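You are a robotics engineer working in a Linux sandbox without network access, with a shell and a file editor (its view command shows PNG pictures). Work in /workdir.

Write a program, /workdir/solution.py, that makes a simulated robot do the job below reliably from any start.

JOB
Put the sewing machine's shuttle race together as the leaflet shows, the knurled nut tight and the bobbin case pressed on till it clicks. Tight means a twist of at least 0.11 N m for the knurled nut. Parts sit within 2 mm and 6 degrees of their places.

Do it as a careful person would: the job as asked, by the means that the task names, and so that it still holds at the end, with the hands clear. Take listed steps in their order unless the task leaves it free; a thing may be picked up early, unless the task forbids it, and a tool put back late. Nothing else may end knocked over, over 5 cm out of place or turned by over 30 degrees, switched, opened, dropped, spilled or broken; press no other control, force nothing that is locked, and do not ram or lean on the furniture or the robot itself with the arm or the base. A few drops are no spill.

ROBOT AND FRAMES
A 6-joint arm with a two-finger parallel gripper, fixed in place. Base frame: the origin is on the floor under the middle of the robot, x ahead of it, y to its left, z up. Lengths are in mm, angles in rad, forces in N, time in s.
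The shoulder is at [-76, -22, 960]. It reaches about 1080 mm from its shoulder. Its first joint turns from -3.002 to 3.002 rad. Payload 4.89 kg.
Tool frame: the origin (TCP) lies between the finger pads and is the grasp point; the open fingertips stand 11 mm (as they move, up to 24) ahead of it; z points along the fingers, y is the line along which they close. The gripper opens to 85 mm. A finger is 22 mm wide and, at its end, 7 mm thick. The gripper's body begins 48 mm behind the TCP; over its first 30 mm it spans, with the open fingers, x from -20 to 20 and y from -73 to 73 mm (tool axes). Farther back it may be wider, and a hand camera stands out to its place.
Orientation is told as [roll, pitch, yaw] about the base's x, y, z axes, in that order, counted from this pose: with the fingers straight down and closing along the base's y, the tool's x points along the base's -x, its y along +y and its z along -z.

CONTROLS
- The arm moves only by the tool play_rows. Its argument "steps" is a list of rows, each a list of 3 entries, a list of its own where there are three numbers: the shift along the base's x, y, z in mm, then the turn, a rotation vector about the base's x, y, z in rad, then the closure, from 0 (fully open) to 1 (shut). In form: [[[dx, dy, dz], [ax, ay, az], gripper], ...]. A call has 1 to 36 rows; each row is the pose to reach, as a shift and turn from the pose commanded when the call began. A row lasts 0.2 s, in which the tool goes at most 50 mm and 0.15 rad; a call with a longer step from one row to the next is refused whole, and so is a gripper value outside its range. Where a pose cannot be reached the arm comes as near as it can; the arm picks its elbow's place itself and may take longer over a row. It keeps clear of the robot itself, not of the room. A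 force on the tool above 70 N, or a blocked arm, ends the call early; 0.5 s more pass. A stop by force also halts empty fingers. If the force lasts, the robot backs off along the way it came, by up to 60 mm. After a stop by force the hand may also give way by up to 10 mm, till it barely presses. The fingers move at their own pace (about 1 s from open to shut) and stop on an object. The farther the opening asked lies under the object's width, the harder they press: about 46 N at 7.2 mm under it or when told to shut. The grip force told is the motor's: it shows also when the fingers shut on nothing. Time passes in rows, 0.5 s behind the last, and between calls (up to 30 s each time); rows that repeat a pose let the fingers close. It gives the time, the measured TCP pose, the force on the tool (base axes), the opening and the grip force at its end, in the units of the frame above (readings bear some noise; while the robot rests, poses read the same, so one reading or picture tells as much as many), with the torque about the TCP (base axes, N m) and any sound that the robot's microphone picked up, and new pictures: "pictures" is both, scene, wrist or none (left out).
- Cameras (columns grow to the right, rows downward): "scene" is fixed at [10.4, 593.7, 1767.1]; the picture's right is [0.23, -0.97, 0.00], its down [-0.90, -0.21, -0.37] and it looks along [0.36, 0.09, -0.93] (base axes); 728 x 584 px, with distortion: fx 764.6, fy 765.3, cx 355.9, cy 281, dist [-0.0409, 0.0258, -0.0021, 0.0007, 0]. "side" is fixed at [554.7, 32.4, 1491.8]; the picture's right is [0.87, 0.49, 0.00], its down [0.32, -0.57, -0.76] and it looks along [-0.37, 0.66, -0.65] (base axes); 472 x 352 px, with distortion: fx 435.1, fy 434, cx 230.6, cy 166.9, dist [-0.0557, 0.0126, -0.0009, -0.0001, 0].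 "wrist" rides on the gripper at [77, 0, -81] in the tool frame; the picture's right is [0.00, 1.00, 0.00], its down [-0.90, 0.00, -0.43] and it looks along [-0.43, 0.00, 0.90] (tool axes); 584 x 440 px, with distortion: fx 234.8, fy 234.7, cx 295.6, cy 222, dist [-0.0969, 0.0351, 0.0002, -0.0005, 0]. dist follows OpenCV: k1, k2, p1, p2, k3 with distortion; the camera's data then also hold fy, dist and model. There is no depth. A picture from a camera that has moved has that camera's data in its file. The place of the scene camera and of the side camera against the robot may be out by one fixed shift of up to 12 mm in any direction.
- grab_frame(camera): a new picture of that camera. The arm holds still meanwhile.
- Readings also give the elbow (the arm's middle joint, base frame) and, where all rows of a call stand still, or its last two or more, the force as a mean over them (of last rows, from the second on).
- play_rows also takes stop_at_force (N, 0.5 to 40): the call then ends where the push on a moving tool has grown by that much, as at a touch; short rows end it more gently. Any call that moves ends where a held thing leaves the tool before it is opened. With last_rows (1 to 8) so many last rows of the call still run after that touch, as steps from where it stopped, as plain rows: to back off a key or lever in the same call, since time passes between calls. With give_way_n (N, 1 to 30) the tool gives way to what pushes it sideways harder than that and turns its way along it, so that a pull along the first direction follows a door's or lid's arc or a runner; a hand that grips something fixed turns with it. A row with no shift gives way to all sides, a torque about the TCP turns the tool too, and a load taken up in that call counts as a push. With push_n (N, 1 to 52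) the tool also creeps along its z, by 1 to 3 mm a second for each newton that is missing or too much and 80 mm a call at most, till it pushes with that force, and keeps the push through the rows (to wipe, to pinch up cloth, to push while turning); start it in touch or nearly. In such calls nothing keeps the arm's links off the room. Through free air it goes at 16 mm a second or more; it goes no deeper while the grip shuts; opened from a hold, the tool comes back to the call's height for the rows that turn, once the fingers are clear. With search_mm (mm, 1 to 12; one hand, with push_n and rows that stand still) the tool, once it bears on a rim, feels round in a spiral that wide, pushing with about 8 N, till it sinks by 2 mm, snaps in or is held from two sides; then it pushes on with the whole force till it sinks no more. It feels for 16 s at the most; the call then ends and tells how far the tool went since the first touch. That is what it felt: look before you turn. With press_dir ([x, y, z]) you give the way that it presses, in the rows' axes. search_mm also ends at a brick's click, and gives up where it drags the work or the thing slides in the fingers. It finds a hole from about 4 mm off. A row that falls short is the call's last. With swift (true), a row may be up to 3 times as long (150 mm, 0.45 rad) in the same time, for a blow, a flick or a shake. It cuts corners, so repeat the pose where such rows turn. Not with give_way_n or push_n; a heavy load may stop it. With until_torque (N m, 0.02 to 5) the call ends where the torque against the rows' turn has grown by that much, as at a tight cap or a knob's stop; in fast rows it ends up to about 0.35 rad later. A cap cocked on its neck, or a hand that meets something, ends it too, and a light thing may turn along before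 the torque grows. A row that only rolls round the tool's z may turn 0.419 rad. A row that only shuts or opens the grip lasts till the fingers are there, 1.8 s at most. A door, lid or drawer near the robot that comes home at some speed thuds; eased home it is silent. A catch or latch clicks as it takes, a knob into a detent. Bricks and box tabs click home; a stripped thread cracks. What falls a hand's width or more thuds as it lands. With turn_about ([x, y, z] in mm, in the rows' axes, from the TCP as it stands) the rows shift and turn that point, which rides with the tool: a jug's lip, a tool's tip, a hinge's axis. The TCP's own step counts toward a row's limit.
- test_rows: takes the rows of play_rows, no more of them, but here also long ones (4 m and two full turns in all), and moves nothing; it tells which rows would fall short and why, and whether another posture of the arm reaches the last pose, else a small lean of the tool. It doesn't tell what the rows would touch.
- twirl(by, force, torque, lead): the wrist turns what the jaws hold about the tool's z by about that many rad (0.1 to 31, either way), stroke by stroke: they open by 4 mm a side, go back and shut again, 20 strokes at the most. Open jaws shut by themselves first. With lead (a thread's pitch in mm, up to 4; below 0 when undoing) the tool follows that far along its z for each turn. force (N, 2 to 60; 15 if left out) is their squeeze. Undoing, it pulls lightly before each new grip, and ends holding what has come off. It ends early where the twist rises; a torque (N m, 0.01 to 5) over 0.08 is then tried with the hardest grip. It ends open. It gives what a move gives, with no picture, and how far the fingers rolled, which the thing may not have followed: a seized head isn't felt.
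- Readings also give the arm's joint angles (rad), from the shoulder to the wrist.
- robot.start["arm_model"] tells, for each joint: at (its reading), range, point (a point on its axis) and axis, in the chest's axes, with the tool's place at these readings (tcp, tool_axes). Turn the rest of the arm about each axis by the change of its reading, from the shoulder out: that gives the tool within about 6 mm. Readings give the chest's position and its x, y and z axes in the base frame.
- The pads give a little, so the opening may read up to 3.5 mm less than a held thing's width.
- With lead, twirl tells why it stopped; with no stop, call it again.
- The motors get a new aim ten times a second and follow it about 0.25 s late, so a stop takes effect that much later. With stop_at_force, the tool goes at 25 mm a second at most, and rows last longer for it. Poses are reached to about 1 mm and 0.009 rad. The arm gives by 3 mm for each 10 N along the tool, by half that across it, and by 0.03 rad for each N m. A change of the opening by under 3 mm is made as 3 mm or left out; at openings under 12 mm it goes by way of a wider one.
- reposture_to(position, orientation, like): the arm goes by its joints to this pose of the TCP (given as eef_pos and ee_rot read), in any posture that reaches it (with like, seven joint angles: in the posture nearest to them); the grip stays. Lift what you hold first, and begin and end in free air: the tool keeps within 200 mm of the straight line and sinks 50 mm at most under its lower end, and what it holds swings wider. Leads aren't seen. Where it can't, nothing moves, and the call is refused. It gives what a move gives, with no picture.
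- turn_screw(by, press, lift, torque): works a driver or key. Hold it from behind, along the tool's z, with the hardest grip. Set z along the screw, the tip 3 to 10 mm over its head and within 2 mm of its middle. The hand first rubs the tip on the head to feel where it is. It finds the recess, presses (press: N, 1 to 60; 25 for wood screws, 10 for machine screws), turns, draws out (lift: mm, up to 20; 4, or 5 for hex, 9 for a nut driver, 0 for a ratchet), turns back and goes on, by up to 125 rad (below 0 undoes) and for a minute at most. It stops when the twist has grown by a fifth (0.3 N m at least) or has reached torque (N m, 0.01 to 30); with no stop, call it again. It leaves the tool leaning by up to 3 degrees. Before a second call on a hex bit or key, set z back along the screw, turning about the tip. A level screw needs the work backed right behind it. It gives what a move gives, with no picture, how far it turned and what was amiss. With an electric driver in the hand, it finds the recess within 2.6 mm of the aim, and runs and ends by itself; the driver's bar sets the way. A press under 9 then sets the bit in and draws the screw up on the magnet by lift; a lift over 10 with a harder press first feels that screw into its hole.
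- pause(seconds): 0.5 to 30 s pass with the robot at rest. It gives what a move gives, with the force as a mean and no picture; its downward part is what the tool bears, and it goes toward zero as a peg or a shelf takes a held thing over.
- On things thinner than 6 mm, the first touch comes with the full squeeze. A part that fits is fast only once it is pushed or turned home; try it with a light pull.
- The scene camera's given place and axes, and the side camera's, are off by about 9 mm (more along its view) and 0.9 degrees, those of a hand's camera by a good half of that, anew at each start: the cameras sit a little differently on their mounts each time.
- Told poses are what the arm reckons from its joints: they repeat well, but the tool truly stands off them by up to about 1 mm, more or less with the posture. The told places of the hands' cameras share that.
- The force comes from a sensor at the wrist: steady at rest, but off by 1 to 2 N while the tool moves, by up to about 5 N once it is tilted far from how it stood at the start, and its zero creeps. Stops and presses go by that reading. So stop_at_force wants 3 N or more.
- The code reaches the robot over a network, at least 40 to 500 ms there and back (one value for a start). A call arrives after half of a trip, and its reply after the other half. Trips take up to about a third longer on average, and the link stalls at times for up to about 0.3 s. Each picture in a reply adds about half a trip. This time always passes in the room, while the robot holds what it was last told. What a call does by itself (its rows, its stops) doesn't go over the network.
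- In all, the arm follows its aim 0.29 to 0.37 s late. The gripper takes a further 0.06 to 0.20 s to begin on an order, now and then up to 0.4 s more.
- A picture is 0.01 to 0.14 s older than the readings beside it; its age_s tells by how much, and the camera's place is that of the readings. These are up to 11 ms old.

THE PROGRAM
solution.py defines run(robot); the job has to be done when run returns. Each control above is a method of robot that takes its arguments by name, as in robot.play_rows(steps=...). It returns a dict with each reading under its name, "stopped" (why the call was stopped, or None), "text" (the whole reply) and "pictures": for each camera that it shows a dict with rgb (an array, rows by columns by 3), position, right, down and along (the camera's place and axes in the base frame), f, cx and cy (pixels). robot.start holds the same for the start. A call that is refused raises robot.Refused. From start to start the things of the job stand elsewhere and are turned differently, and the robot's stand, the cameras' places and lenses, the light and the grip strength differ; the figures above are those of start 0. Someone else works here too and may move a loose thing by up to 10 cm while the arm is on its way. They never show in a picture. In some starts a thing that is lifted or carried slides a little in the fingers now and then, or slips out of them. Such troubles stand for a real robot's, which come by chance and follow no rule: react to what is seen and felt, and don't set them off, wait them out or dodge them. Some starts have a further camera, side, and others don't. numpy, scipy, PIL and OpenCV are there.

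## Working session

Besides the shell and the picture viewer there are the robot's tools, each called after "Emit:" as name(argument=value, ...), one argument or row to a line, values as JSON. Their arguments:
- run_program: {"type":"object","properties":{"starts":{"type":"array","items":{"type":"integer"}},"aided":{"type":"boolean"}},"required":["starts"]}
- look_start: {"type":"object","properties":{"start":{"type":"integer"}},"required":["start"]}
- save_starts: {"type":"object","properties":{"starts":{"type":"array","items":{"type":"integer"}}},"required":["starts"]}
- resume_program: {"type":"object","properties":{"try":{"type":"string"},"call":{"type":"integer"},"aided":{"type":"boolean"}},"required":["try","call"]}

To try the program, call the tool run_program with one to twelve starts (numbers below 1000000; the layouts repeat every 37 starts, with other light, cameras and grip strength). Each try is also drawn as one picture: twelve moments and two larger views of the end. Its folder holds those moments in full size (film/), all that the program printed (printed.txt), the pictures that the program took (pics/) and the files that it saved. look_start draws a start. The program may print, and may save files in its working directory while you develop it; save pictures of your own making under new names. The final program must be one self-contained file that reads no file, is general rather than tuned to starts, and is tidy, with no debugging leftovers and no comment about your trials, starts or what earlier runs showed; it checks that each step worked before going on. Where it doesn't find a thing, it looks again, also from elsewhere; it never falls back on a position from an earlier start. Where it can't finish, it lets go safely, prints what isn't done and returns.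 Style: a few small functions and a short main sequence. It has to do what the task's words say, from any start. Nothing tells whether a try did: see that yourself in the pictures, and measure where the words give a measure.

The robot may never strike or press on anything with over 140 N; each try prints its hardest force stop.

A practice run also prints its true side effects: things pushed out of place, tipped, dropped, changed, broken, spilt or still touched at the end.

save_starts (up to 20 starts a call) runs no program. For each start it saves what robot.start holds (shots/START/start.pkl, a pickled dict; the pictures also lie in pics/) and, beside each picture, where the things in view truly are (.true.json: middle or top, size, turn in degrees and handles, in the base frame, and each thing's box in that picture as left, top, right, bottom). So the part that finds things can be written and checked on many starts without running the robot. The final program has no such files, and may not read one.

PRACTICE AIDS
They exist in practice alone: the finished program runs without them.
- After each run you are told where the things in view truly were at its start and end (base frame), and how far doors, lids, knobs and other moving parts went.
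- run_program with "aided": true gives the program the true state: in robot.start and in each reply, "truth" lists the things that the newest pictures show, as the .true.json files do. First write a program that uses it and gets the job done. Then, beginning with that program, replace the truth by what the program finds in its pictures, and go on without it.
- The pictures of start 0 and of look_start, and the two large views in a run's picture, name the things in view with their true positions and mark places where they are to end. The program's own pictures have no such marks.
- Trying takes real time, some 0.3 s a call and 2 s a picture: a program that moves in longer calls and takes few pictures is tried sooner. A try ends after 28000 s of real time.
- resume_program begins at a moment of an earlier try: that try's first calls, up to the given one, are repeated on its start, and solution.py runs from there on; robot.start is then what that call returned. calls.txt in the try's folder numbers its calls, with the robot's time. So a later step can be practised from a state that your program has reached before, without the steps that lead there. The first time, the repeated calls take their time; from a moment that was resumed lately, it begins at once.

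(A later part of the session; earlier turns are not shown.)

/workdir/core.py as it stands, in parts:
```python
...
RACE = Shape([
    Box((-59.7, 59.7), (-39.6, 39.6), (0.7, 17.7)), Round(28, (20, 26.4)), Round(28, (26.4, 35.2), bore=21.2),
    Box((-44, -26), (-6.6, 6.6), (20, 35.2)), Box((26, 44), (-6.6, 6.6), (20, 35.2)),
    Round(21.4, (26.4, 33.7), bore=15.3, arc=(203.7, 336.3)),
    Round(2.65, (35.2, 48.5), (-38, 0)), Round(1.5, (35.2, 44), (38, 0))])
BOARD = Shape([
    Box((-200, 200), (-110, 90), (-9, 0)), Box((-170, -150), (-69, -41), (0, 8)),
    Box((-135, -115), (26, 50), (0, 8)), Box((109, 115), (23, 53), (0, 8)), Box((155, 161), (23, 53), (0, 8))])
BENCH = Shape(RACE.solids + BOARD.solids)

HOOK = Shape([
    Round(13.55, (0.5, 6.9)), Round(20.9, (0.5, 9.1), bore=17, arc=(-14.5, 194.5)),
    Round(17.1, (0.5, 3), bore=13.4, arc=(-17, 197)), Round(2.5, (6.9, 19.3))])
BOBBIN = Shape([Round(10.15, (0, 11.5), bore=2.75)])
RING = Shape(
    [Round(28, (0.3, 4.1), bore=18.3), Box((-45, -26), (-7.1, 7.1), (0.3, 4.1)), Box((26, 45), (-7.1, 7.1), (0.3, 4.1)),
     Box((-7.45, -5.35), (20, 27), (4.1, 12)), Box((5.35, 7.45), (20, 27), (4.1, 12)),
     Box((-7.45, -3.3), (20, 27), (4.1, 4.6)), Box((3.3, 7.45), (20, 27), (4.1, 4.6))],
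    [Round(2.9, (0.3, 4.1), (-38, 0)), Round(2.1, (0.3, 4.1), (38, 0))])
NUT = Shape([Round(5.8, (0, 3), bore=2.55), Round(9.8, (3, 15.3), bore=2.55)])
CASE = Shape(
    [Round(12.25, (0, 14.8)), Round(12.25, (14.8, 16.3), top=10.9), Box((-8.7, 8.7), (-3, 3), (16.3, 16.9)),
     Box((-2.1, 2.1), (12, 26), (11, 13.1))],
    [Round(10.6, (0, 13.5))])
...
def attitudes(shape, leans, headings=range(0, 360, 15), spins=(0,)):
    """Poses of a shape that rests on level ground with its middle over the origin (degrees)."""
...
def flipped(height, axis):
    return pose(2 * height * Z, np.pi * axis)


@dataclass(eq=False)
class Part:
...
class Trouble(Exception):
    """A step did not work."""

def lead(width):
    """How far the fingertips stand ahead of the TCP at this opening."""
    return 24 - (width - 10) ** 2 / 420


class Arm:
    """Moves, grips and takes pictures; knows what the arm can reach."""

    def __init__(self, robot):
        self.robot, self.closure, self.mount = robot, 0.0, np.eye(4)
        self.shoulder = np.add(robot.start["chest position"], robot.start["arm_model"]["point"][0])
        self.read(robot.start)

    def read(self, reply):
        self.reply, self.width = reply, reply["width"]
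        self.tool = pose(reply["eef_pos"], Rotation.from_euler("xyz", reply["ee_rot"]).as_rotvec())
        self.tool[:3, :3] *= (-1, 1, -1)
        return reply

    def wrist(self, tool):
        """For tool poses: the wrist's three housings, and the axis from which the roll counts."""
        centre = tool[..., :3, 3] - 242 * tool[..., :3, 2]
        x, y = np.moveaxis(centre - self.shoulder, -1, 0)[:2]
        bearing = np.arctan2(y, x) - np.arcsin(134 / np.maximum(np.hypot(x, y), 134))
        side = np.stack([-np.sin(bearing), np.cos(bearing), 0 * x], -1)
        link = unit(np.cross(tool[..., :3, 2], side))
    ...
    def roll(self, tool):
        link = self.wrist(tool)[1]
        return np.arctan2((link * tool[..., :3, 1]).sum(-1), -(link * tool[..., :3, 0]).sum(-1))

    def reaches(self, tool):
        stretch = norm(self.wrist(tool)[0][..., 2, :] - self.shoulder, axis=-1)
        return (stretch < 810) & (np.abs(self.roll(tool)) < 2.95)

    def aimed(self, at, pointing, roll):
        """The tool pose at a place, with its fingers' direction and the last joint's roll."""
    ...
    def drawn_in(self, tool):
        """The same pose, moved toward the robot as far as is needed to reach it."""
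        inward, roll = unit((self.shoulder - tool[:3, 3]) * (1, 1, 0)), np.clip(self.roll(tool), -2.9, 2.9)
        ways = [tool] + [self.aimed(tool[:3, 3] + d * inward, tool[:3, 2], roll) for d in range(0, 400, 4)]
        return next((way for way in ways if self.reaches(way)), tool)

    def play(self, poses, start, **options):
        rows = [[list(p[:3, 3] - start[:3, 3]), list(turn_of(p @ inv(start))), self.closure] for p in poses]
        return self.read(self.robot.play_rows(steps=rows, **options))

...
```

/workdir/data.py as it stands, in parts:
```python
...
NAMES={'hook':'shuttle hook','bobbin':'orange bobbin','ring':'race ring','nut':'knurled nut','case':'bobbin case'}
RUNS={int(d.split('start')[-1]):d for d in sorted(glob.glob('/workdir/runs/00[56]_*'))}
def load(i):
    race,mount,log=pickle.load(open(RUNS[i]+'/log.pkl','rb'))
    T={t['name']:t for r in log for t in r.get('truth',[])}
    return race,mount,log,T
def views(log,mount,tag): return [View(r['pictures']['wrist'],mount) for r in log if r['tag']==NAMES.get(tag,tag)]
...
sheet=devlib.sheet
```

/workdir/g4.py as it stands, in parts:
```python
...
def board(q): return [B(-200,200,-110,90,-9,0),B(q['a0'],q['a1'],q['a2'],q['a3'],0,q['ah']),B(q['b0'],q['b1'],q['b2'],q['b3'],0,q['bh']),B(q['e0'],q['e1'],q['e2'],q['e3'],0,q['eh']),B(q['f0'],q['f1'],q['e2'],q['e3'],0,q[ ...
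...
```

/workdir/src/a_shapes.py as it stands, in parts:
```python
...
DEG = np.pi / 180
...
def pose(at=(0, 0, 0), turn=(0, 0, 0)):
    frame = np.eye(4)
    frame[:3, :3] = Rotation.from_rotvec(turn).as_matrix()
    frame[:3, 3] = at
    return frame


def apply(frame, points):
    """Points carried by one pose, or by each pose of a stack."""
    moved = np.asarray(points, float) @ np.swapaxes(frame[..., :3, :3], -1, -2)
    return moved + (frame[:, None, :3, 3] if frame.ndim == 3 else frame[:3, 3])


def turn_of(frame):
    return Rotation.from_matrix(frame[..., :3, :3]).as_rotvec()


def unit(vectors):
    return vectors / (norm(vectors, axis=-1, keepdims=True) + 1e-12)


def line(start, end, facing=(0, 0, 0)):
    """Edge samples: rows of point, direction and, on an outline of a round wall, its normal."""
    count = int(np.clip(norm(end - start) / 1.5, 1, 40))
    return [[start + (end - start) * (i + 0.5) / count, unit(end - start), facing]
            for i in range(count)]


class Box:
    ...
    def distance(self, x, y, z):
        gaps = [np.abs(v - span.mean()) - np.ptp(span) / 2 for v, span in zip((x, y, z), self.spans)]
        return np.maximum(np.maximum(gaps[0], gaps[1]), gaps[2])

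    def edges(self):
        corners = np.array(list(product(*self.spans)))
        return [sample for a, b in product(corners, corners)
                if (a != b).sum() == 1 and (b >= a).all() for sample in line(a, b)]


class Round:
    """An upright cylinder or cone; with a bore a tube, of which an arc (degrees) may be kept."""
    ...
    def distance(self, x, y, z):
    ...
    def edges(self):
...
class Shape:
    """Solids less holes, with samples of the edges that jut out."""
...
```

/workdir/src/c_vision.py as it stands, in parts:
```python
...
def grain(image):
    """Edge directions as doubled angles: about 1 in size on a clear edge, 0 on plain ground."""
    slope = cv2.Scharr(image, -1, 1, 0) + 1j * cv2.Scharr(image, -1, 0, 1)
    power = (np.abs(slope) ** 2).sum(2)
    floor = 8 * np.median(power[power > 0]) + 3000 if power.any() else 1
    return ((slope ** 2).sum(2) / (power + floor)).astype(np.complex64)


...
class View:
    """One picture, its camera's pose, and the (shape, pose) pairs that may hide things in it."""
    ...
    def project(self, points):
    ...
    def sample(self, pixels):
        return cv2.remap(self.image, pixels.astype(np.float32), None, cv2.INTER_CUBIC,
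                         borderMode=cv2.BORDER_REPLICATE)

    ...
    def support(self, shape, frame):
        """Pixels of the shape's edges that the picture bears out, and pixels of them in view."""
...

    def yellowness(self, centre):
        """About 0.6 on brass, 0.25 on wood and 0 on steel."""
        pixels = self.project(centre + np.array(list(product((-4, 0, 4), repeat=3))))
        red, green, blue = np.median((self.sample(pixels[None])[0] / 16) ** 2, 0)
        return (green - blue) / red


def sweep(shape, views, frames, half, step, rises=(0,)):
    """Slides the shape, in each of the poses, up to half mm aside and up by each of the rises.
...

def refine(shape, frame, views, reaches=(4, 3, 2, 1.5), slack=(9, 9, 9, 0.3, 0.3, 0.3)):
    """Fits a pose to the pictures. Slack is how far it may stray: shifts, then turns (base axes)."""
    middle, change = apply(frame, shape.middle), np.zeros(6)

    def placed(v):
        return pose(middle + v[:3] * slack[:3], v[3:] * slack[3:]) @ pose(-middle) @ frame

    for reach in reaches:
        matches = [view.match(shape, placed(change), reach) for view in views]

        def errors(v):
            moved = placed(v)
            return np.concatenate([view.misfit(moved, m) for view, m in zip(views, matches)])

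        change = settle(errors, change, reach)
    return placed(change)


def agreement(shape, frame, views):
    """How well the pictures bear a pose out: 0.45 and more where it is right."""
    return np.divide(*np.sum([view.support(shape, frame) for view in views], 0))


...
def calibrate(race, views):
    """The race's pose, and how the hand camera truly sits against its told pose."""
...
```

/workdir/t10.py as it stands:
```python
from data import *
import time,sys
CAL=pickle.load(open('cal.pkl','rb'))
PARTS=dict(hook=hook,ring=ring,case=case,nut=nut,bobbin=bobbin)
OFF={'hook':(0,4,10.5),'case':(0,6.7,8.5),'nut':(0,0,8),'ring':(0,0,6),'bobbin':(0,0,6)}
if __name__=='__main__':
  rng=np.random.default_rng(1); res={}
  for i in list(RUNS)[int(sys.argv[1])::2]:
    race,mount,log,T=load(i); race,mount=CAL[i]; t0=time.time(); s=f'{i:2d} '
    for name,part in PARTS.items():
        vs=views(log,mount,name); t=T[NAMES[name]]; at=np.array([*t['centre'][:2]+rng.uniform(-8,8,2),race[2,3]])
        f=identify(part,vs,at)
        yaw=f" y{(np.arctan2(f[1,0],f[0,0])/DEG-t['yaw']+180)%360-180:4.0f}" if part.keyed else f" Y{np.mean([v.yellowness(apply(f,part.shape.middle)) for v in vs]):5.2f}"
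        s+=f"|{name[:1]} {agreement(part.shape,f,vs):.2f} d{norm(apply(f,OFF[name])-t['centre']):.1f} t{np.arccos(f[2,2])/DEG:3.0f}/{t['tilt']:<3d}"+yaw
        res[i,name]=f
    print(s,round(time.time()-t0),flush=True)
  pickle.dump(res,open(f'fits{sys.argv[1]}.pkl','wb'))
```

```bash
cd /workdir && cat > t9.py <<'E'
from t10 import *
FIXED=Shape(RACE.solids+BOARD.solids[1:])
def spots(view,race,x,y,hx=115,hy=75):
    ground=np.stack(np.meshgrid(x+np.arange(-hx-25,hx+25,1.25),y+np.arange(-hy-25,hy+25,1.25),[0]),-1)[:,:,0]
    field=grain(view.sample(view.project(apply(race,ground))))
    eye=apply(inv(race),view.eye)
    clear=np.min([FIXED.distance(ground+(eye-ground)*h/eye[2]) for h in (0,4,8,18,35,48)],0)>3
    field*=np.abs(field)**3*clear
    busy=ndimage.gaussian_filter(np.abs(field),6)-np.abs(ndimage.gaussian_filter(field,6))
    peak=(busy==ndimage.maximum_filter(busy,25))&(np.abs(ground[...,0]-x)<=hx+5)&(np.abs(ground[...,1]-y)<=hy+5)&(busy>.02)
    return list(zip(busy[peak],ground[peak])),busy
ims=[]
for i in RUNS:
    race,mount,log,T=load(i); race,mount=CAL[i]; vs=views(log,mount,'scan'); S=[];B=[]
    for y in (90,-50):
      for x,v in zip((-220,0,220),vs):
        s,b=spots(v,race,x,y,110,72); S+=s; B.append(b[20:-20,20:-20][::-1])
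    ims.append(np.clip(sheet(B,3)*1500,0,255).astype(np.uint8))
    P={n:apply(inv(race),T[NAMES[n]]['centre'])[:2] for n in NAMES}; out=[]
    for b,g in sorted(S,key=lambda s:-s[0]):
        n=min(P,key=lambda n:norm(P[n]-g[:2])); d=norm(P[n]-g[:2])
        out.append(f'{n[0].upper()}{b*100:.0f}:{d:.0f}' if d<(50 if n=='ring' else 28) else f'({g[0]:.0f},{g[1]:.0f}){b*100:.0f}')
    print(i,' '.join(out))
cv2.imwrite('v/a.png',sheet(ims,3))
E
python3 t9.py
```

```text
0 B38:9 N38:6 C33:7 C29:18 (118,149)28 (196,86)25 R22:32 H22:11 (-196,86)21 (195,-107)20 R15:29 R14:22 (325,144)14 (-329,146)8 (-296,150)8 (-190,162)8 (-249,166)7 (11,159)6 R4:25
1 N37:7 C35:16 H34:4 B30:8 R29:26 R26:28 (69,-124)25 R23:34 (218,-123)21 (195,86)20 (119,150)18 (-196,-106)17 (108,152)16 (316,144)14 (-111,153)14 (-329,107)13 (-291,149)10 (-311,-122)10 (12,162)9 (-145,-123)4
10 C33:10 R30:40 B28:8 H28:18 R25:24 N23:4 H23:24 (-195,-104)20 (195,-106)20 R19:39 (196,84)18 R17:39 (114,157)15 (118,148)15 (320,158)9 (-190,162)9 (-134,-88)8 (-296,150)7 (-184,-77)4 (-94,159)4 (11,162)4 (-322,-110)3
13 B30:8 N29:4 (118,149)28 H25:2 (71,-124)25 R22:40 (224,-123)22 (196,-107)21 (196,86)20 (108,159)20 (-198,-107)20 (-195,84)17 (-191,163)16 (-295,150)12 (-322,158)11 (11,159)11 (314,162)11 R9:34 R7:13 R6:24 R6:24 (-316,-122)4 (-150,-43)2
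15 N41:3 C35:6 H33:14 H33:10 H32:10 B31:9 R30:16 (116,149)30 R29:20 (68,-123)28 (-294,143)27 (109,153)26 R26:25 (-115,152)26 (214,-122)22 (-198,-106)21 (196,-106)21 (-302,102)20 (-76,-16)20 (-196,86)20 (195,84)19 (12,162)18 (-190,156)17 (315,147)16 (-115,56)15 (-114,54)12 (-308,-127)11 (-149,-40)10 (-142,154)4 (-145,-123)3
17 R38:27 N30:2 R26:25 R26:23 R25:28 B25:5 (68,-124)23 (218,-123)22 H20:1 (-196,-106)19 (198,-106)18 (196,84)17 C17:21 (-328,163)16 C16:1 (318,164)15 (-195,87)14 (114,148)13 (-315,-121)5 (-296,152)4 (12,160)4 (-190,163)3 (151,20)3 (151,20)2
18 R43:17 R43:20 C41:3 H38:17 N37:9 R37:17 B36:7 R34:45 H31:25 H31:15 (112,158)28 (68,-124)28 (-196,-106)27 (216,-123)25 (196,-106)24 (125,153)21 (-304,-127)16 (-289,143)15 (316,157)15 (-314,113)14 (-184,156)9 R7:39 (19,162)6 (-168,-68)5 (-168,-42)5 (-134,28)3 (152,23)3
2 N38:5 (-106,156)36 B32:5 H32:24 R31:43 (115,157)30 H29:20 (66,-124)27 R27:18 (-319,137)25 C25:9 (128,154)25 R23:42 R23:14 R21:21 (-196,86)21 (-198,-104)17 (320,156)13 (-179,156)13 (-285,148)12 (25,159)11 (-318,-126)3
23 C44:2 B40:6 N38:3 H32:19 (100,156)30 (-318,114)28 (119,149)28 (76,-124)27 H26:21 R25:40 (196,-107)23 R22:40 (-196,-106)22 (228,-122)21 R21:47 R17:42 (306,157)16 (-309,-124)14 R13:23 (-296,149)11 (-192,159)10 (11,160)9 (-150,-43)3
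24 B35:7 C32:5 H32:1 C32:21 N30:7 R29:16 R25:29 (-330,157)25 (119,149)24 R24:18 R22:42 (-198,-106)20 (196,86)20 (-195,86)19 (196,-107)18 (12,160)17 (320,167)13 (-190,158)11 (-94,160)9 (-296,150)9 (-306,-122)6
30 H47:1 B40:6 R38:23 N37:3 R30:17 C30:8 R29:40 C28:7 (116,149)28 (-114,163)27 (66,-124)26 R24:41 (214,-123)23 (-190,162)22 (-196,-106)22 (196,-107)22 (196,86)22 (-195,86)19 (-328,158)18 (12,160)16 (324,158)15 (-295,152)11 (-311,-122)6 (-149,-43)4
31 R44:23 C43:8 N42:2 B41:6 H40:8 (114,157)34 R33:14 R33:41 (115,150)33 (-112,156)32 (68,-124)30 R29:39 R27:43 (195,86)25 (-196,86)22 (-198,-104)20 (-295,153)19 (-190,157)17 (321,149)15 (-324,157)14 (14,158)14 (-314,-121)9 (162,59)6 (116,58)6 (-146,-44)4 (-44,52)2
34 R36:26 N34:8 B31:8 R28:31 (116,150)27 (66,-126)26 H26:2 R25:31 R25:27 (-108,159)25 (212,-123)24 C23:7 (-198,-106)20 (-319,156)20 (-196,86)19 (-295,150)15 (320,160)9 (-190,158)9 (11,162)6 (-316,-121)4
```

```bash
cd /workdir && python3 - <<'E'
s=open('src/b_models.py').read()
s=s.replace('''BENCH = Shape(RACE.solids + BOARD.solids)''','''BENCH = Shape(RACE.solids + BOARD.solids)
ROOM = Shape(BENCH.solids + [
    Box((-345, 900), (-125, 600), (-60, -9)), Box((-59, 59), (-39, 39), (0, 20)), Round(7.5, (0, 8), (-100, -50)),
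    Box((180, 270), (165, 300), (-9, 16)), Box((133, 900), (290, 600), (-9, 400))])
LEAFLET, LEAFLET_FOOT = Shape([Box((-310, 133), (0, 200), (0, 330))]), pose((0, 146, -9), -35.8 * DEG * X)''')
s+='''

def lead(width):
    """How far the fingertips stand ahead of the TCP at this opening."""
    return 24 - (width - 10) ** 2 / 420


def fingers(narrow, wide):
    """All that the fingers sweep between two openings, in the tool's frame."""
    return Shape([Box((-half, half), (side * (narrow / 2 + inner), side * (wide / 2 + outer)), (back, lead(narrow) - short))
                  for side in (-1, 1) for half, inner, outer, back, short in
                  ((11, 0, 7, -15, 0), (12, 6, 13, -20, 13), (14, 6, 22, -48, 24))])


def hull(narrow, wide):
    """Points on the outside of the hand and its camera, with a margin away from the fingertips."""
    inner, outer, tip = narrow / 2, wide / 2, lead(narrow)
    cuts = [(11, inner, tip), (11, (inner + outer + 7) / 2, tip), (11, outer + 7, tip), (11, inner, tip - 9),
            (11, outer + 8, tip - 10), (11, inner, tip - 20), (13, outer + 14, tip - 20), (12, inner, tip - 34),
            (16, outer + 22, tip - 34), (20, outer + 32, tip - 50), (25, 78, -44), (25, 45, -44), (25, 15, -44),
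            (25, 78, -80), (50, 15, -74), (35, 42, -74), (50, 15, -115), (35, 42, -115), (52, 20, -160)]
    camera = product((50, 78, 106), (-30, 0, 30), (-58, -115))
    return np.array([(k * x, side * y, z) for x, y, z in cuts for k in (-1, -0.5, 0, 0.5, 1) for side in (-1, 1)]
                    + list(camera))
'''
open('src/b_models.py','w').write(s)
s=open('src/a_shapes.py').read()
s=s.replace('''def line(''','''def angle_between(a, b):
    return np.arccos(np.clip((a * b).sum(-1), -1, 1))


def righting(axis, onto):
    """The turn that brings one direction onto another."""
    return unit(np.cross(axis, onto)) * angle_between(axis, onto)


def turned(frame, about, turn):
    return pose(about, turn) @ pose(-about) @ frame


def line(''')
open('src/a_shapes.py','w').write(s)
s=open('src/c_vision.py').read()
s=s.replace("return pose(middle + v[:3] * slack[:3], v[3:] * slack[3:]) @ pose(-middle) @ frame","return axes @ pose(v[:3] * slack[:3], v[3:] * slack[3:]) @ inv(axes) @ frame")
s=s.replace("slack=(9, 9, 9, 0.3, 0.3, 0.3)):","slack=(9, 9, 9, 0.3, 0.3, 0.3), along=np.eye(4)):")
s=s.replace("""Slack is how far it may stray: shifts, then turns (base axes).\"\"\"
    middle, change = apply(frame, shape.middle), np.zeros(6)""","""Slack is how far it may shift and turn, in the given axes.\"\"\"
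    axes, change = pose(apply(frame, shape.middle), turn_of(along)), np.zeros(6)""")
s=s.replace('''    def yellowness(''','''    def spots(self, known, level):
        """Points at a height where the picture is busy with edges that no known thing explains."""
        plain = np.ones(self.grain.shape, bool)
        for shape, frame in known:
            pixels = self.project(apply(frame, self.edges(shape, frame)[0])).astype(int)
            plain[pixels[:, 1], pixels[:, 0]] = False
        field = self.grain * np.abs(self.grain) ** 3 * (ndimage.distance_transform_edt(plain) > 5)
        busy = ndimage.gaussian_filter(np.abs(field), 7) - np.abs(ndimage.gaussian_filter(field, 7))
        rows, columns = np.nonzero((busy == ndimage.maximum_filter(busy, 27)) & (busy > 0.04))
        lens = self.lens
        matrix = np.array([[lens["f"], 0, lens["cx"]], [0, lens["fy"], lens["cy"]], [0, 0, 1]])
        flat = [cv2.undistortPoints(np.float32(pixel), matrix, np.array(lens["dist"])).ravel()
                for pixel in zip(columns, rows)]
        rays = [self.pose[:3, :3] @ (*xy, 1) for xy in flat]
        return [self.eye + ray * (level - self.eye[2]) / ray[2] for ray in rays]

    def yellowness(''')
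open('src/c_vision.py','w').write(s)

s=open('src/c_wparts.py').read()
a=s.index('@dataclass'); 
s=s[:a]+'''def grips(at, span, width, closings, pitches=range(-180, 180, 15)):
    """Tool poses that pinch an upright strip of a part: (pose, width, length of strip in the pads)."""
    strip, found = np.array(at) + np.linspace(*span, 40)[:, None] * Z, []
    for closing, pitch in product(closings, pitches):
        frame = pose(strip.mean(0), closing * DEG * Z) @ pose(turn=pitch * DEG * Y) @ DOWN
        for aside, depth in product((0, -6, 6) if pitch else (0,), np.arange(-1, 9, 1.5 if pitch else 0.5)):
            tool = frame.copy()
            tool[:3, 3] += frame[:3, :3] @ (aside, 0, depth - lead(width))
            x, _, z = ((strip - tool[:3, 3]) @ tool[:3, :3]).T
            found.append((tool, width, np.ptp(span) * np.mean((np.abs(x) < 10.5) & (z < lead(width)))))
    return [grip for grip in found if grip[2] > min(4.5, 0.6 * np.ptp(span))]


@dataclass(eq=False)
class Part:
    name: str
    shape: Shape
    lies: list      # groups of attitudes in which it may be found
    twins: list     # turns of it that look much alike
    grips: list
    seat: tuple     # its place in the race's frame
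    entry: float    # the height over its seat at which it first meets the race
    keyed: bool     # whether it has to face one way on its seat
    tipping: float  # the lean (degrees) from which it surely falls back upright


DOWN = pose(turn=np.pi * Y)
AROUND, ASKEW = range(0, 360, 15), range(0, 360, 60)
SPINS = [pose(turn=a * Z) for a in (-0.25, -0.1, 0.1, 0.25)]
NUDGES = [pose(turn=0.1 * axis) for axis in (X, -X, Y, -Y)] + [pose(2.5 * Z), pose(-2.5 * Z)]

hook = Part(
    "shuttle hook", HOOK,
    [attitudes(HOOK, [0]), attitudes(HOOK, [22], ASKEW, AROUND), attitudes(HOOK, [150], spins=[180])], SPINS,
    grips((0, 0, 0), (7, 18.5), 5, AROUND) + grips((0, 0, 0), (0.5, 9), 41.8, (90, 270)),
    (0, 0, 26.2), 9, True, 55)
bobbin = Part(
    "bobbin", BOBBIN,
    [attitudes(BOBBIN, [0], [0]), attitudes(BOBBIN, [25], ASKEW), attitudes(BOBBIN, [90])], [],
    grips((0, 0, 0), (0, 11.5), 20.3, AROUND), (0, 0, 33.1), 14.5, False, 40)
ring = Part(
    "race ring", RING,
    [attitudes(RING, [0], range(0, 180, 10)), attitudes(RING, [14], ASKEW, range(0, 180, 10))],
    [pose(turn=np.pi * Z), flipped(2.2, X), flipped(2.2, Y)],
    grips((0, 23.5, 0), (4.1, 12), 14.9, (90, 270)), (0, 0, 35.2), 16, True, 70)
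nut = Part(
    "knurled nut", NUT,
    [attitudes(NUT, [0], [0]), attitudes(NUT, [25], ASKEW), attitudes(NUT, [90])], [flipped(9.15, X)],
    grips((0, 0, 0), (3, 15.3), 19.6, AROUND), (-38, 0, 39.3), 12, False, 20)
case = Part(
    "bobbin case", CASE,
    [attitudes(CASE, [0]), attitudes(CASE, [24], ASKEW, AROUND), attitudes(CASE, [180]),
     attitudes(CASE, [90], spins=[-115, 115])], SPINS + [flipped(8, Y)],
    grips((0, 0, 0), (0, 14.8), 24.5, AROUND), (0, 0, 33.1), 14.5, True, 35)
PARTS = hook, bobbin, ring, nut, case


def merit(part, frame, views):
    """Rewards edges that are borne out, and a little the right side up."""
    seen, due = np.mean([view.support(part.shape, frame) for view in views], 0)
    return seen - 0.2 * due + 4 * frame[2, 2]


def likeness(part, frame, views):
    """The agreement of the edges, but none where the colour is wrong."""
    brass = np.mean([view.yellowness(apply(frame, part.shape.middle)) for view in views]) > 0.36
    return agreement(part.shape, frame, views) * (part not in (bobbin, nut) or brass == (part is nut))


def best_fit(part, frames, views, reaches=(4, 3, 2, 1.5)):
    return max((refine(part.shape, frame, views, reaches) for frame in frames),
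               key=lambda frame: merit(part, frame, views))


def glimpse(part, view, ground):
    """A rough pose for the part near a point of the board, from one distant view."""
    hits = [sweep(part.shape, [view], pose(ground) @ group, 8 + 0.9 * part.shape.radius, 1.4)[0] for group in part.lies]
    return best_fit(part, [frame for _, frame in sorted(hits, key=lambda hit: -hit[0])[:2]], [view], (3, 2))


def identify(part, views, ground):
    """The pose that fits close views best, of all that the part may have near a point of the board."""
    best = best_fit(part, [frame for group in part.lies for _, frame in sweep(
        part.shape, views, pose(ground) @ group, 22, 1, np.arange(-12, 25, 2.5))[:3]], views)
    for changes in (NUDGES, part.twins, NUDGES, part.twins):
        best = best_fit(part, [best] + [best @ change for change in changes], views, (2.5, 1.5, 1.5))
    if abs(best[2, 2]) > np.cos(16 * DEG):
        level = turned(best, apply(best, 2 * part.shape.middle), righting(best[:3, 2], np.sign(best[2, 2]) * Z))
        level = refine(part.shape, level, views, (2, 1.5, 1.5), (9, 9, 9, 0, 0, 0.3))
        if merit(part, level, views) > merit(part, best, views) - 10:
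            return level
    return best
'''
open('src/c_wparts.py','w').write(s)

s=open('src/d_arm.py').read()
a=s.index('def lead'); b=s.index('class Arm'); s=s[:a]+s[b:]
s=s.replace("self.robot, self.closure, self.mount = robot, 0.0, np.eye(4)","self.robot, self.closure, self.mount, self.eyepieces = robot, 0.0, np.eye(4), []")
a=s.index('    def play(')
s=s[:a]+'''    def path(self, start, goal, pace=40):
        """Poses along the line from one pose to another, easing in and out."""
        rolls = self.roll(start), self.roll(goal)
        swing = max(abs(rolls[1] - rolls[0]) + 2 * norm(goal[:3, 2] - start[:3, 2]), norm(turn_of(goal @ inv(start))))
        count = int(1.5 * max(norm(goal[:3, 3] - start[:3, 3]) / pace, swing / 0.12)) + 1
        shares = [s * s * (3 - 2 * s) for s in np.linspace(0, 1, count + 1)]
        return [self.aimed(*((1 - s) * start + s * goal)[:3, [3, 2]].T, np.interp(s, (0, 1), rolls))
                for s in shares]

    def play(self, poses, start, **options):
        rows = [[list(p[:3, 3] - start[:3, 3]), list(turn_of(p @ inv(start))), self.closure] for p in poses]
        return self.read(self.robot.play_rows(steps=rows, **options))

    def move(self, goal, pace=40, **options):
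        """True if the tool got there without being stopped."""
        path = self.path(self.tool, goal, pace)
        return not any(self.play(path[i + 1:i + 23], path[i], **options)["stopped"]
                       for i in range(0, len(path) - 1, 22))

    def stay(self, rows, **options):
        return self.play([self.tool] * rows, self.tool, **options)

    def open_to(self, width):
        self.closure = float(np.clip(1 - width / 85.3, 0, 1))
        self.stay(3)

    def look(self, screens=()):
        """A picture from the hand. The camera's told pose also gives the tool's, free of backlash."""
        view = View(self.robot.grab_frame(camera="wrist")["pictures"]["wrist"], self.mount)
        if self.tool is not getattr(self, "pictured", None):
            self.eyepieces.append(inv(self.tool) @ view.told)
        eyepieces = np.array(self.eyepieces)
        self.tool = self.pictured = view.told @ inv(pose(eyepieces[:, :3, 3].mean(0), turn_of(eyepieces).mean(0)))
        view.screens = [(fingers(self.width, self.width), self.tool), *screens]
        return view
'''
open('src/d_arm.py','w').write(s)
E
cat > src/e_bench.py <<'E'


# ---------------------------------------------------------------- the bench

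class Bench:
    """Knows where the race and the parts are, and takes the hand about clear of them."""

    def __init__(self, arm):
        self.arm, self.race, self.places, self.leads, self.fitted = arm, None, {}, {}, []

    def seat(self, part):
        return self.race @ pose(part.seat)

    def things(self, but=None):
        return [(ROOM, self.race), (LEAFLET, self.race @ LEAFLET_FOOT)] + [
            (part.shape, frame) for part, frame in self.places.items() if part is not but]

    def clearance(self, tools, points, but=None):
        """For a stack of tool poses: the least room around points of the hand and around the wrist."""
        spots = np.concatenate([apply(tools, points), self.arm.wrist(tools)[0]], 1)
        gaps = np.min([shape.distance(apply(inv(frame), spots)) for shape, frame in self.things(but)], 0)
        return np.minimum(gaps[:, :-3].min(1), gaps[:, -3:].min(1) - 70)

    def travel(self, goal, part=None, held=None):
        """Goes to a pose: straight if it is near and the way is free, else up, across and down."""
        arm, start = self.arm, self.arm.tool
        points = hull(arm.width, arm.width)
        if part:
            points = np.vstack([points, apply(held, part.shape.points[::6])])
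        lows = [apply(tool, points)[:, 2].min() - self.race[2, 3] for tool in (start, goal)]
        for level in range(20 if norm(goal[:2, 3] - start[:2, 3]) < 60 else 44, 150, 8):
            ends = [arm.drawn_in(pose(max(level - low, 0) * Z) @ tool) for low, tool in zip(lows, (start, goal))]
            if self.clearance(np.array(arm.path(*ends, 15)), points, part).min() > 6:
                break
        for via in (*ends, goal):
            if norm(via - arm.tool) > 2 or via is goal and norm(via - ends[1]) > 0.01:
                if not arm.move(via):
                    raise Trouble("a move was stopped")

    def viewpoint(self, target, yaw, ahead, height, pitch=0):
        """A pose over a point, with the camera turned by yaw from the robot's side."""
        sideways = np.cross(unit((target - self.arm.shoulder) * (1, 1, 0)), Z)
        tools = np.array([
            pose(target, lean * sideways) @ pose(turn=(turn_of(self.race)[2] + np.pi / 2 + yaw) * Z)
            @ pose((ahead, 0, height + higher), -pitch * Y) @ DOWN
            for higher in range(0, 80, 12) for lean in (0, 0.1, 0.2, 0.3, 0.45)])
        free = self.arm.reaches(tools) & (self.clearance(tools, hull(85, 85)) > 12)
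        return tools[free.argmax()] if free.any() else self.arm.drawn_in(tools[-1])

    def view(self, *viewpoint):
        self.travel(self.viewpoint(*viewpoint))
        return self.arm.look()

    def survey(self):
        """Finds the race from the scene camera, then measures it and the hand camera from close by."""
        view = View(self.arm.robot.grab_frame(camera="scene")["pictures"]["scene"])
        hits = []
        for level in range(680, 861, 30):
            centre = view.eye + view.pose[:3, 2] * (level - view.eye[2]) / view.pose[2, 2]
            facing = np.arctan2(centre[1], centre[0]) - np.pi / 2
            hits += sweep(BENCH, [view], [pose(centre, (facing + a * DEG) * Z) for a in range(-75, 76, 3)], 300, 3.5)[:1]
        self.race = refine(BENCH, max(hits, key=lambda hit: hit[0])[1], [view], (8, 6, 4, 3, 2), (20, 20, 20, 0, 0, 0.1))
        views = [self.view(self.race[:3, 3], 0, 10, 200)]
        guess = sweep(BENCH, views, [self.race @ pose(turn=a * DEG * Z) for a in (-2, 0, 2)], 60, 2)[0][1]
        self.race = refine(BENCH, guess, views, (8, 6, 4, 3, 2), (20, 20, 20, 0, 0, 0.05))
        views += [self.view(self.race[:3, 3], *viewpoint)
                  for viewpoint in ((-1.4, 20, 80), (0, -20, 90, 0.5), (0, 45, 80), (1.4, 20, 80))]
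        self.race, self.arm.mount = calibrate(self.race, views)
        return agreement(BENCH, self.race, views)

    def scan(self, yaw=0):
        """Looks over the table, and notes for each loose part the places where it may be, likeliest first."""
        loose, sightings = [part for part in PARTS if part not in self.fitted], []
        known = [(BENCH, self.race)] + [(part.shape, self.places[part]) for part in self.fitted]
        for x, y in ((220, -50), (220, 90), (0, 90), (0, -50), (-220, -50), (-220, 90)):
            view = self.view(apply(self.race, (x, y, 0)), yaw, 35, 135)
            for spot in view.spots(known, self.race[2, 3]):
                u, v, _ = apply(inv(self.race), spot)
                if abs(u - x) < 118 and abs(v - y) < 78:
                    frames = [glimpse(part, view, spot - 3 * Z) for part in loose]
                    sightings += [(likeness(part, frame, [view]) * min(1, part.shape.radius / 20) ** 0.25, part, frame)
                                  for part, frame in zip(loose, frames)]
        self.places, self.leads, spare = {part: self.places[part] for part in self.fitted}, {part: [] for part in loose}, []
        for _, part, frame in sorted(sightings, key=lambda sighting: -sighting[0]):
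            taken = any(norm(frame[:2, 3] - place[:2, 3]) < other.shape.radius + 5 for other, place in self.places.items())
            if taken:
                spare.append((part, frame))
            else:
                self.places.setdefault(part, frame)
                self.leads[part].append(frame)
        for part, frame in spare:
            self.leads[part].append(frame)
        return sightings

    def inspect(self, part, guess):
        """Looks at a place from three sides; the part's pose if it is there."""
        middle = apply(guess, part.shape.middle)
        ground = np.append(middle[:2], self.race[2, 3] + (25 if self.on_race(middle) else 0))
        yaws = (-1.4, 0, 1.4) if self.arm.roll(self.arm.tool) > 0 else (1.4, 0, -1.4)
        views = [self.view(ground, yaw, 22, 52) for yaw in yaws]
        for view in views:
            view.screens += [(RACE, self.race)] + [(other.shape, self.places[other]) for other in self.fitted]
        frame = identify(part, views, ground)
        trace("inspect", part, frame, likeness(part, frame, views))
        return frame if likeness(part, frame, views) > 0.38 else None

    def on_race(self, point):
        return (np.abs(apply(inv(self.race), point)[:2]) < (55, 35)).all()

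    def find(self, part):
        """Looks where the part was last seen, then all over the table and from other sides."""
        for yaw in (None, 0, 0.8, -0.8):
            if yaw is not None:
                self.scan(yaw)
            guesses = [self.places.pop(part)] if part in self.places else []
            for frame in [] if yaw is None else self.leads[part] + [self.seat(part)]:
                if all(norm(frame[:2, 3] - other[:2, 3]) > 15 for other in guesses):
                    guesses.append(frame)
            for guess in guesses[:3 if yaw == 0 else 6]:
                frame = self.inspect(part, guess)
                if frame is not None:
                    self.places[part] = frame
                    return frame
        raise Lost(f"the {part.name} is nowhere to be seen")
E
cat >> src/d_arm.py <<'E'


class Lost(Exception):
    """Something that the job needs cannot be found or reached."""
E
cat > src/f_plan.py <<'E'


# ---------------------------------------------------------------- choosing a grip

GAPE = 11  # how much wider than a part the fingers open for it


def open_grips(bench, part, frame):
    """The grips by which the part can be taken where it lies: poses in its frame, widths and costs."""
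    poses, widths, lengths = map(np.array, zip(*part.grips))
    tools, room = frame @ poses, np.full(len(poses), -1.0)
    usable = (tools[:, 2, 2] < -0.4) & bench.arm.reaches(tools) & bench.arm.reaches(pose(50 * Z) @ tools)
    for width in set(widths):
        pick = np.flatnonzero(usable & (widths == width))
        points = apply(inv(poses[pick]), part.shape.points[::2])
        pick = pick[fingers(width + 2.6, width + GAPE).distance(points).min(1, initial=9) > 1.1]
        room[pick] = bench.clearance(tools[pick], hull(width, width + GAPE), part)
    costs = (8 * angle_between(tools[:, :3, 2], -Z) ** 2 + 20 * np.abs(tools[:, 2, 1]) ** 2
             - np.minimum(lengths, 10) - np.minimum(room, 3) + 0.1 * bench.arm.roll(tools) ** 2)
    return poses[room > 1.2], widths[room > 1.2], costs[room > 1.2]


def best_pair(bench, part, options, goals, gape):
    """The cheapest (grip, width, goal) with which the hand also has room at the goal, or None."""
    poses, widths, costs = options
    tools = np.array(goals)[:, None] @ poses
    costs = (costs + 8 * angle_between(tools[..., :3, 2], -Z) ** 2 + 20 * np.abs(tools[..., 2, 1]) ** 2
             + 0.3 * tools[..., :3, 0] @ bench.race[:3, 1])
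    usable = (tools[..., 2, 2] < -0.4) & bench.arm.reaches(tools) & bench.arm.reaches(pose(50 * Z) @ tools)
    order = np.argwhere(usable)[np.argsort(costs[usable])]
    for start in range(0, min(len(order), 9000), 600):
        goal, grip = order[start:start + 600].T
        room = np.zeros(len(grip))
        for width in set(widths[grip]):
            same = widths[grip] == width
            room[same] = bench.clearance(tools[goal, grip][same], hull(width, width + gape), part)
        if (room > 1.2).any():
            best = np.where(room > 1.2, costs[goal, grip] - np.minimum(room, 2.5), np.inf).argmin()
            return poses[grip[best]], widths[grip[best]], goals[goal[best]]
    return None


def free_spot(bench, part):
    """The roomiest place on the front of the board, to put a part down and take it anew."""
    spots = apply(bench.race, [(x, y, 0) for x in (-130, 100, 115, 130, 145) for y in (-55, -40, -25, -10)])
    rests = apply(bench.race, BENCH.points[BENCH.points[:, 2] > 1])
    taken = np.vstack([rests] + [apply(frame, other.shape.points) for other, frame in bench.places.items() if other is not part])
    return max(spots, key=lambda spot: norm((taken - spot)[:, :2], axis=1).min())


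def plan(bench, part, frame):
    """A grip, its width and where to take the part: to its seat (None) or, better turned, to the board."""
    options = poses, widths, costs = open_grips(bench, part, frame)
    slant = angle_between(poses[:, :3, 2], -Z)
    straight = slant < (0.01 if part is nut else 0.3)
    seats = [bench.seat(part) @ pose(turn=a * DEG * Z) for a in ([0] if part.keyed else AROUND)]
    found = best_pair(bench, part, (poses[straight], widths[straight], (costs + 8 * slant)[straight]), seats, 7)
    if found:
        return (*found, True)
    spot, toward_robot = pose(free_spot(bench, part), turn_of(bench.race)), range(-90, 91, 15)
    for goals in (attitudes(part.shape, [0]), attitudes(part.shape, [part.tipping / 2], range(0, 360, 30), ASKEW),
                  attitudes(part.shape, [part.tipping], range(0, 360, 30), ASKEW),
                  attitudes(part.shape, [90], toward_robot, (-115, -90, 90, 115)),
                  attitudes(part.shape, [90], toward_robot, (-50, 0, 50)), attitudes(part.shape, [180])):
        found = best_pair(bench, part, options, spot @ goals, GAPE)
        if found:
            return (*found, False)
    raise Lost(f"the hand cannot get at the {part.name}")
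E
cat > src/y_trace.py <<'E'


def trace(*a):
    pass
E
python3 build.py; cat > t12.py <<'E'
from data import *
import core,time,sys
CAL=pickle.load(open('cal.pkl','rb')); F={**pickle.load(open('fits0.pkl','rb')),**pickle.load(open('fits1.pkl','rb'))}
P=dict(hook=hook,bobbin=bobbin,ring=ring,nut=nut,case=case)
print({n:len(p.grips) for n,p in P.items()})
class R: pass
for i in list(RUNS)[int(sys.argv[1])::2]:
    r=R(); r.start=devlib.start(i); b=Bench(Arm(r)); b.race=CAL[i][0]; b.places={p:F[i,n] for n,p in P.items()}; t0=time.time(); s=f'{i:2d}'
    for n,p in P.items():
        f=b.places[p]; s+=f' | {n[0]}'
        if p in(nut,bobbin) and f[2,2]>.9: f=pose(f[:3,3])
        for k in range(4):
            try: g,w,goal,home=plan(b,p,f)
            except Lost: s+=' LOST'; break
            tilt=lambda T: angle_between(T[:3,2],-Z)/DEG; tip=apply(g,lead(w)*Z)
            s+=f' {tilt(f@g):.0f}>{tilt(goal@g):.0f}'+(f' z{tip[2]:.1f} y{np.arctan2(*(inv(b.race)@goal@g)[1::-1,0])/DEG:.0f}' if home else f'({angle_between(goal[:3,2],Z)/DEG:.0f})')
            if home: break
            f=goal
            if 1<angle_between(goal[:3,2],Z)/DEG<75: f=turned(f,f[:3,3],righting(f[:3,2],Z)); f[2,3]=b.race[2,3]
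        b.places[p]=b.seat(p)
    print(s,round(time.time()-t0),flush=True)
E
export OMP_NUM_THREADS=1; time python3 -c "import core"; (python3 t12.py 0 > o0.txt 2>&1 & python3 t12.py 1 > o1.txt 2>&1; wait); cat o0.txt o1.txt
```

```text
{'hook': 11926, 'bobbin': 11064, 'ring': 854, 'nut': 11352, 'case': 11544}
 0 | h 13>15 z10.9 y-90 | b 0>0 z3.8 y-90 | r 10>0 z5.5 y-90 | n 0>0 z5.1 y-90 | c 2>0 z7.9 y-60 2
10 | h 0>0 z10.2 y-15 | b 0>0 z3.8 y-90 | r 8>0 z5.5 y-90 | n 8>0(90) 45>45(0) 0>0 z3.1 y-90 | c 0>0 z7.9 y-105 3
15 | h 17>0 z10.2 y-105 | b 0>0 z3.8 y-90 | r LOST | n 58>30(0) 0>0 z3.1 y-90 | c 1>0 z7.9 y120 2
18 | h 16>15 z10.9 y-75 | b 0>0 z3.8 y-90 | r LOST | n 0>0 z3.1 y-90 | c 1>0 z7.9 y-75 2
23 | h 25>45(0) 0>0 z10.2 y-15 | b 0>0 z3.8 y-90 | r 9>0 z5.5 y-90 | n 0>0 z5.1 y-90 | c 1>0 z7.9 y-60 2
30 | h 19>0 z10.2 y-135 | b 0>0 z3.8 y-90 | r 10>0(0) 0>0(0) 0>0(0) 0>0(0) | n 0>0 z3.1 y-90 | c 0>0 z7.9 y-60 2
34 | h 1>0 z10.2 y-30 | b 0>0 z3.8 y-90 | r 9>0 z5.5 y-90 | n 0>0 z4.6 y-90 | c 45>45(90) 30>60(0) 0>0 z7.9 y-120 3
{'hook': 11926, 'bobbin': 11064, 'ring': 854, 'nut': 11352, 'case': 11544}
 1 | h 1>0 z10.2 y-45 | b 0>0 z3.8 y-90 | r 7>0(0) 0>0(0) 0>0(0) 0>0(0) | n 0>0 z5.1 y-90 | c 15>15(0) 0>0 z7.9 y60 3
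13 | h 0>0 z10.2 y-165 | b 0>0 z3.8 y-90 | r 10>0 z5.5 y-90 | n 0>0 z3.6 y-90 | c 26>0 z8.4 y60 2
17 | h 0>0 z10.2 y-60 | b 0>0 z3.8 y-90 | r 2>15 z9.1 y-90 | n 0>0 z4.1 y-90 | c 15>18(90) 30>60(0) 0>0 z7.9 y-120 3
 2 | h 0>0 z10.2 y-120 | b 0>0 z3.8 y-90 | r 15>0 z5.5 y-90 | n 0>0 z4.6 y-90 | c 30>60(90) 21>18(90) 30>60(0) 0>0 z7.9 y-120 3
24 | h 0>0 z10.2 y-135 | b 0>0 z3.8 y-90 | r 0>0 z5.5 y-90 | n 0>0 z3.1 y-90 | c 30>60(90) 21>18(90) 30>60(0) 0>0 z7.9 y-120 3
31 | h 1>0 z10.2 y-105 | b 0>0 z3.8 y-90 | r 11>0 z5.5 y-90 | n 0>0 z3.1 y-90 | c 48>27(18) 0>0 z7.9 y-75 3
real	0m2.049s
user	0m1.965s
sys	0m0.064s
```

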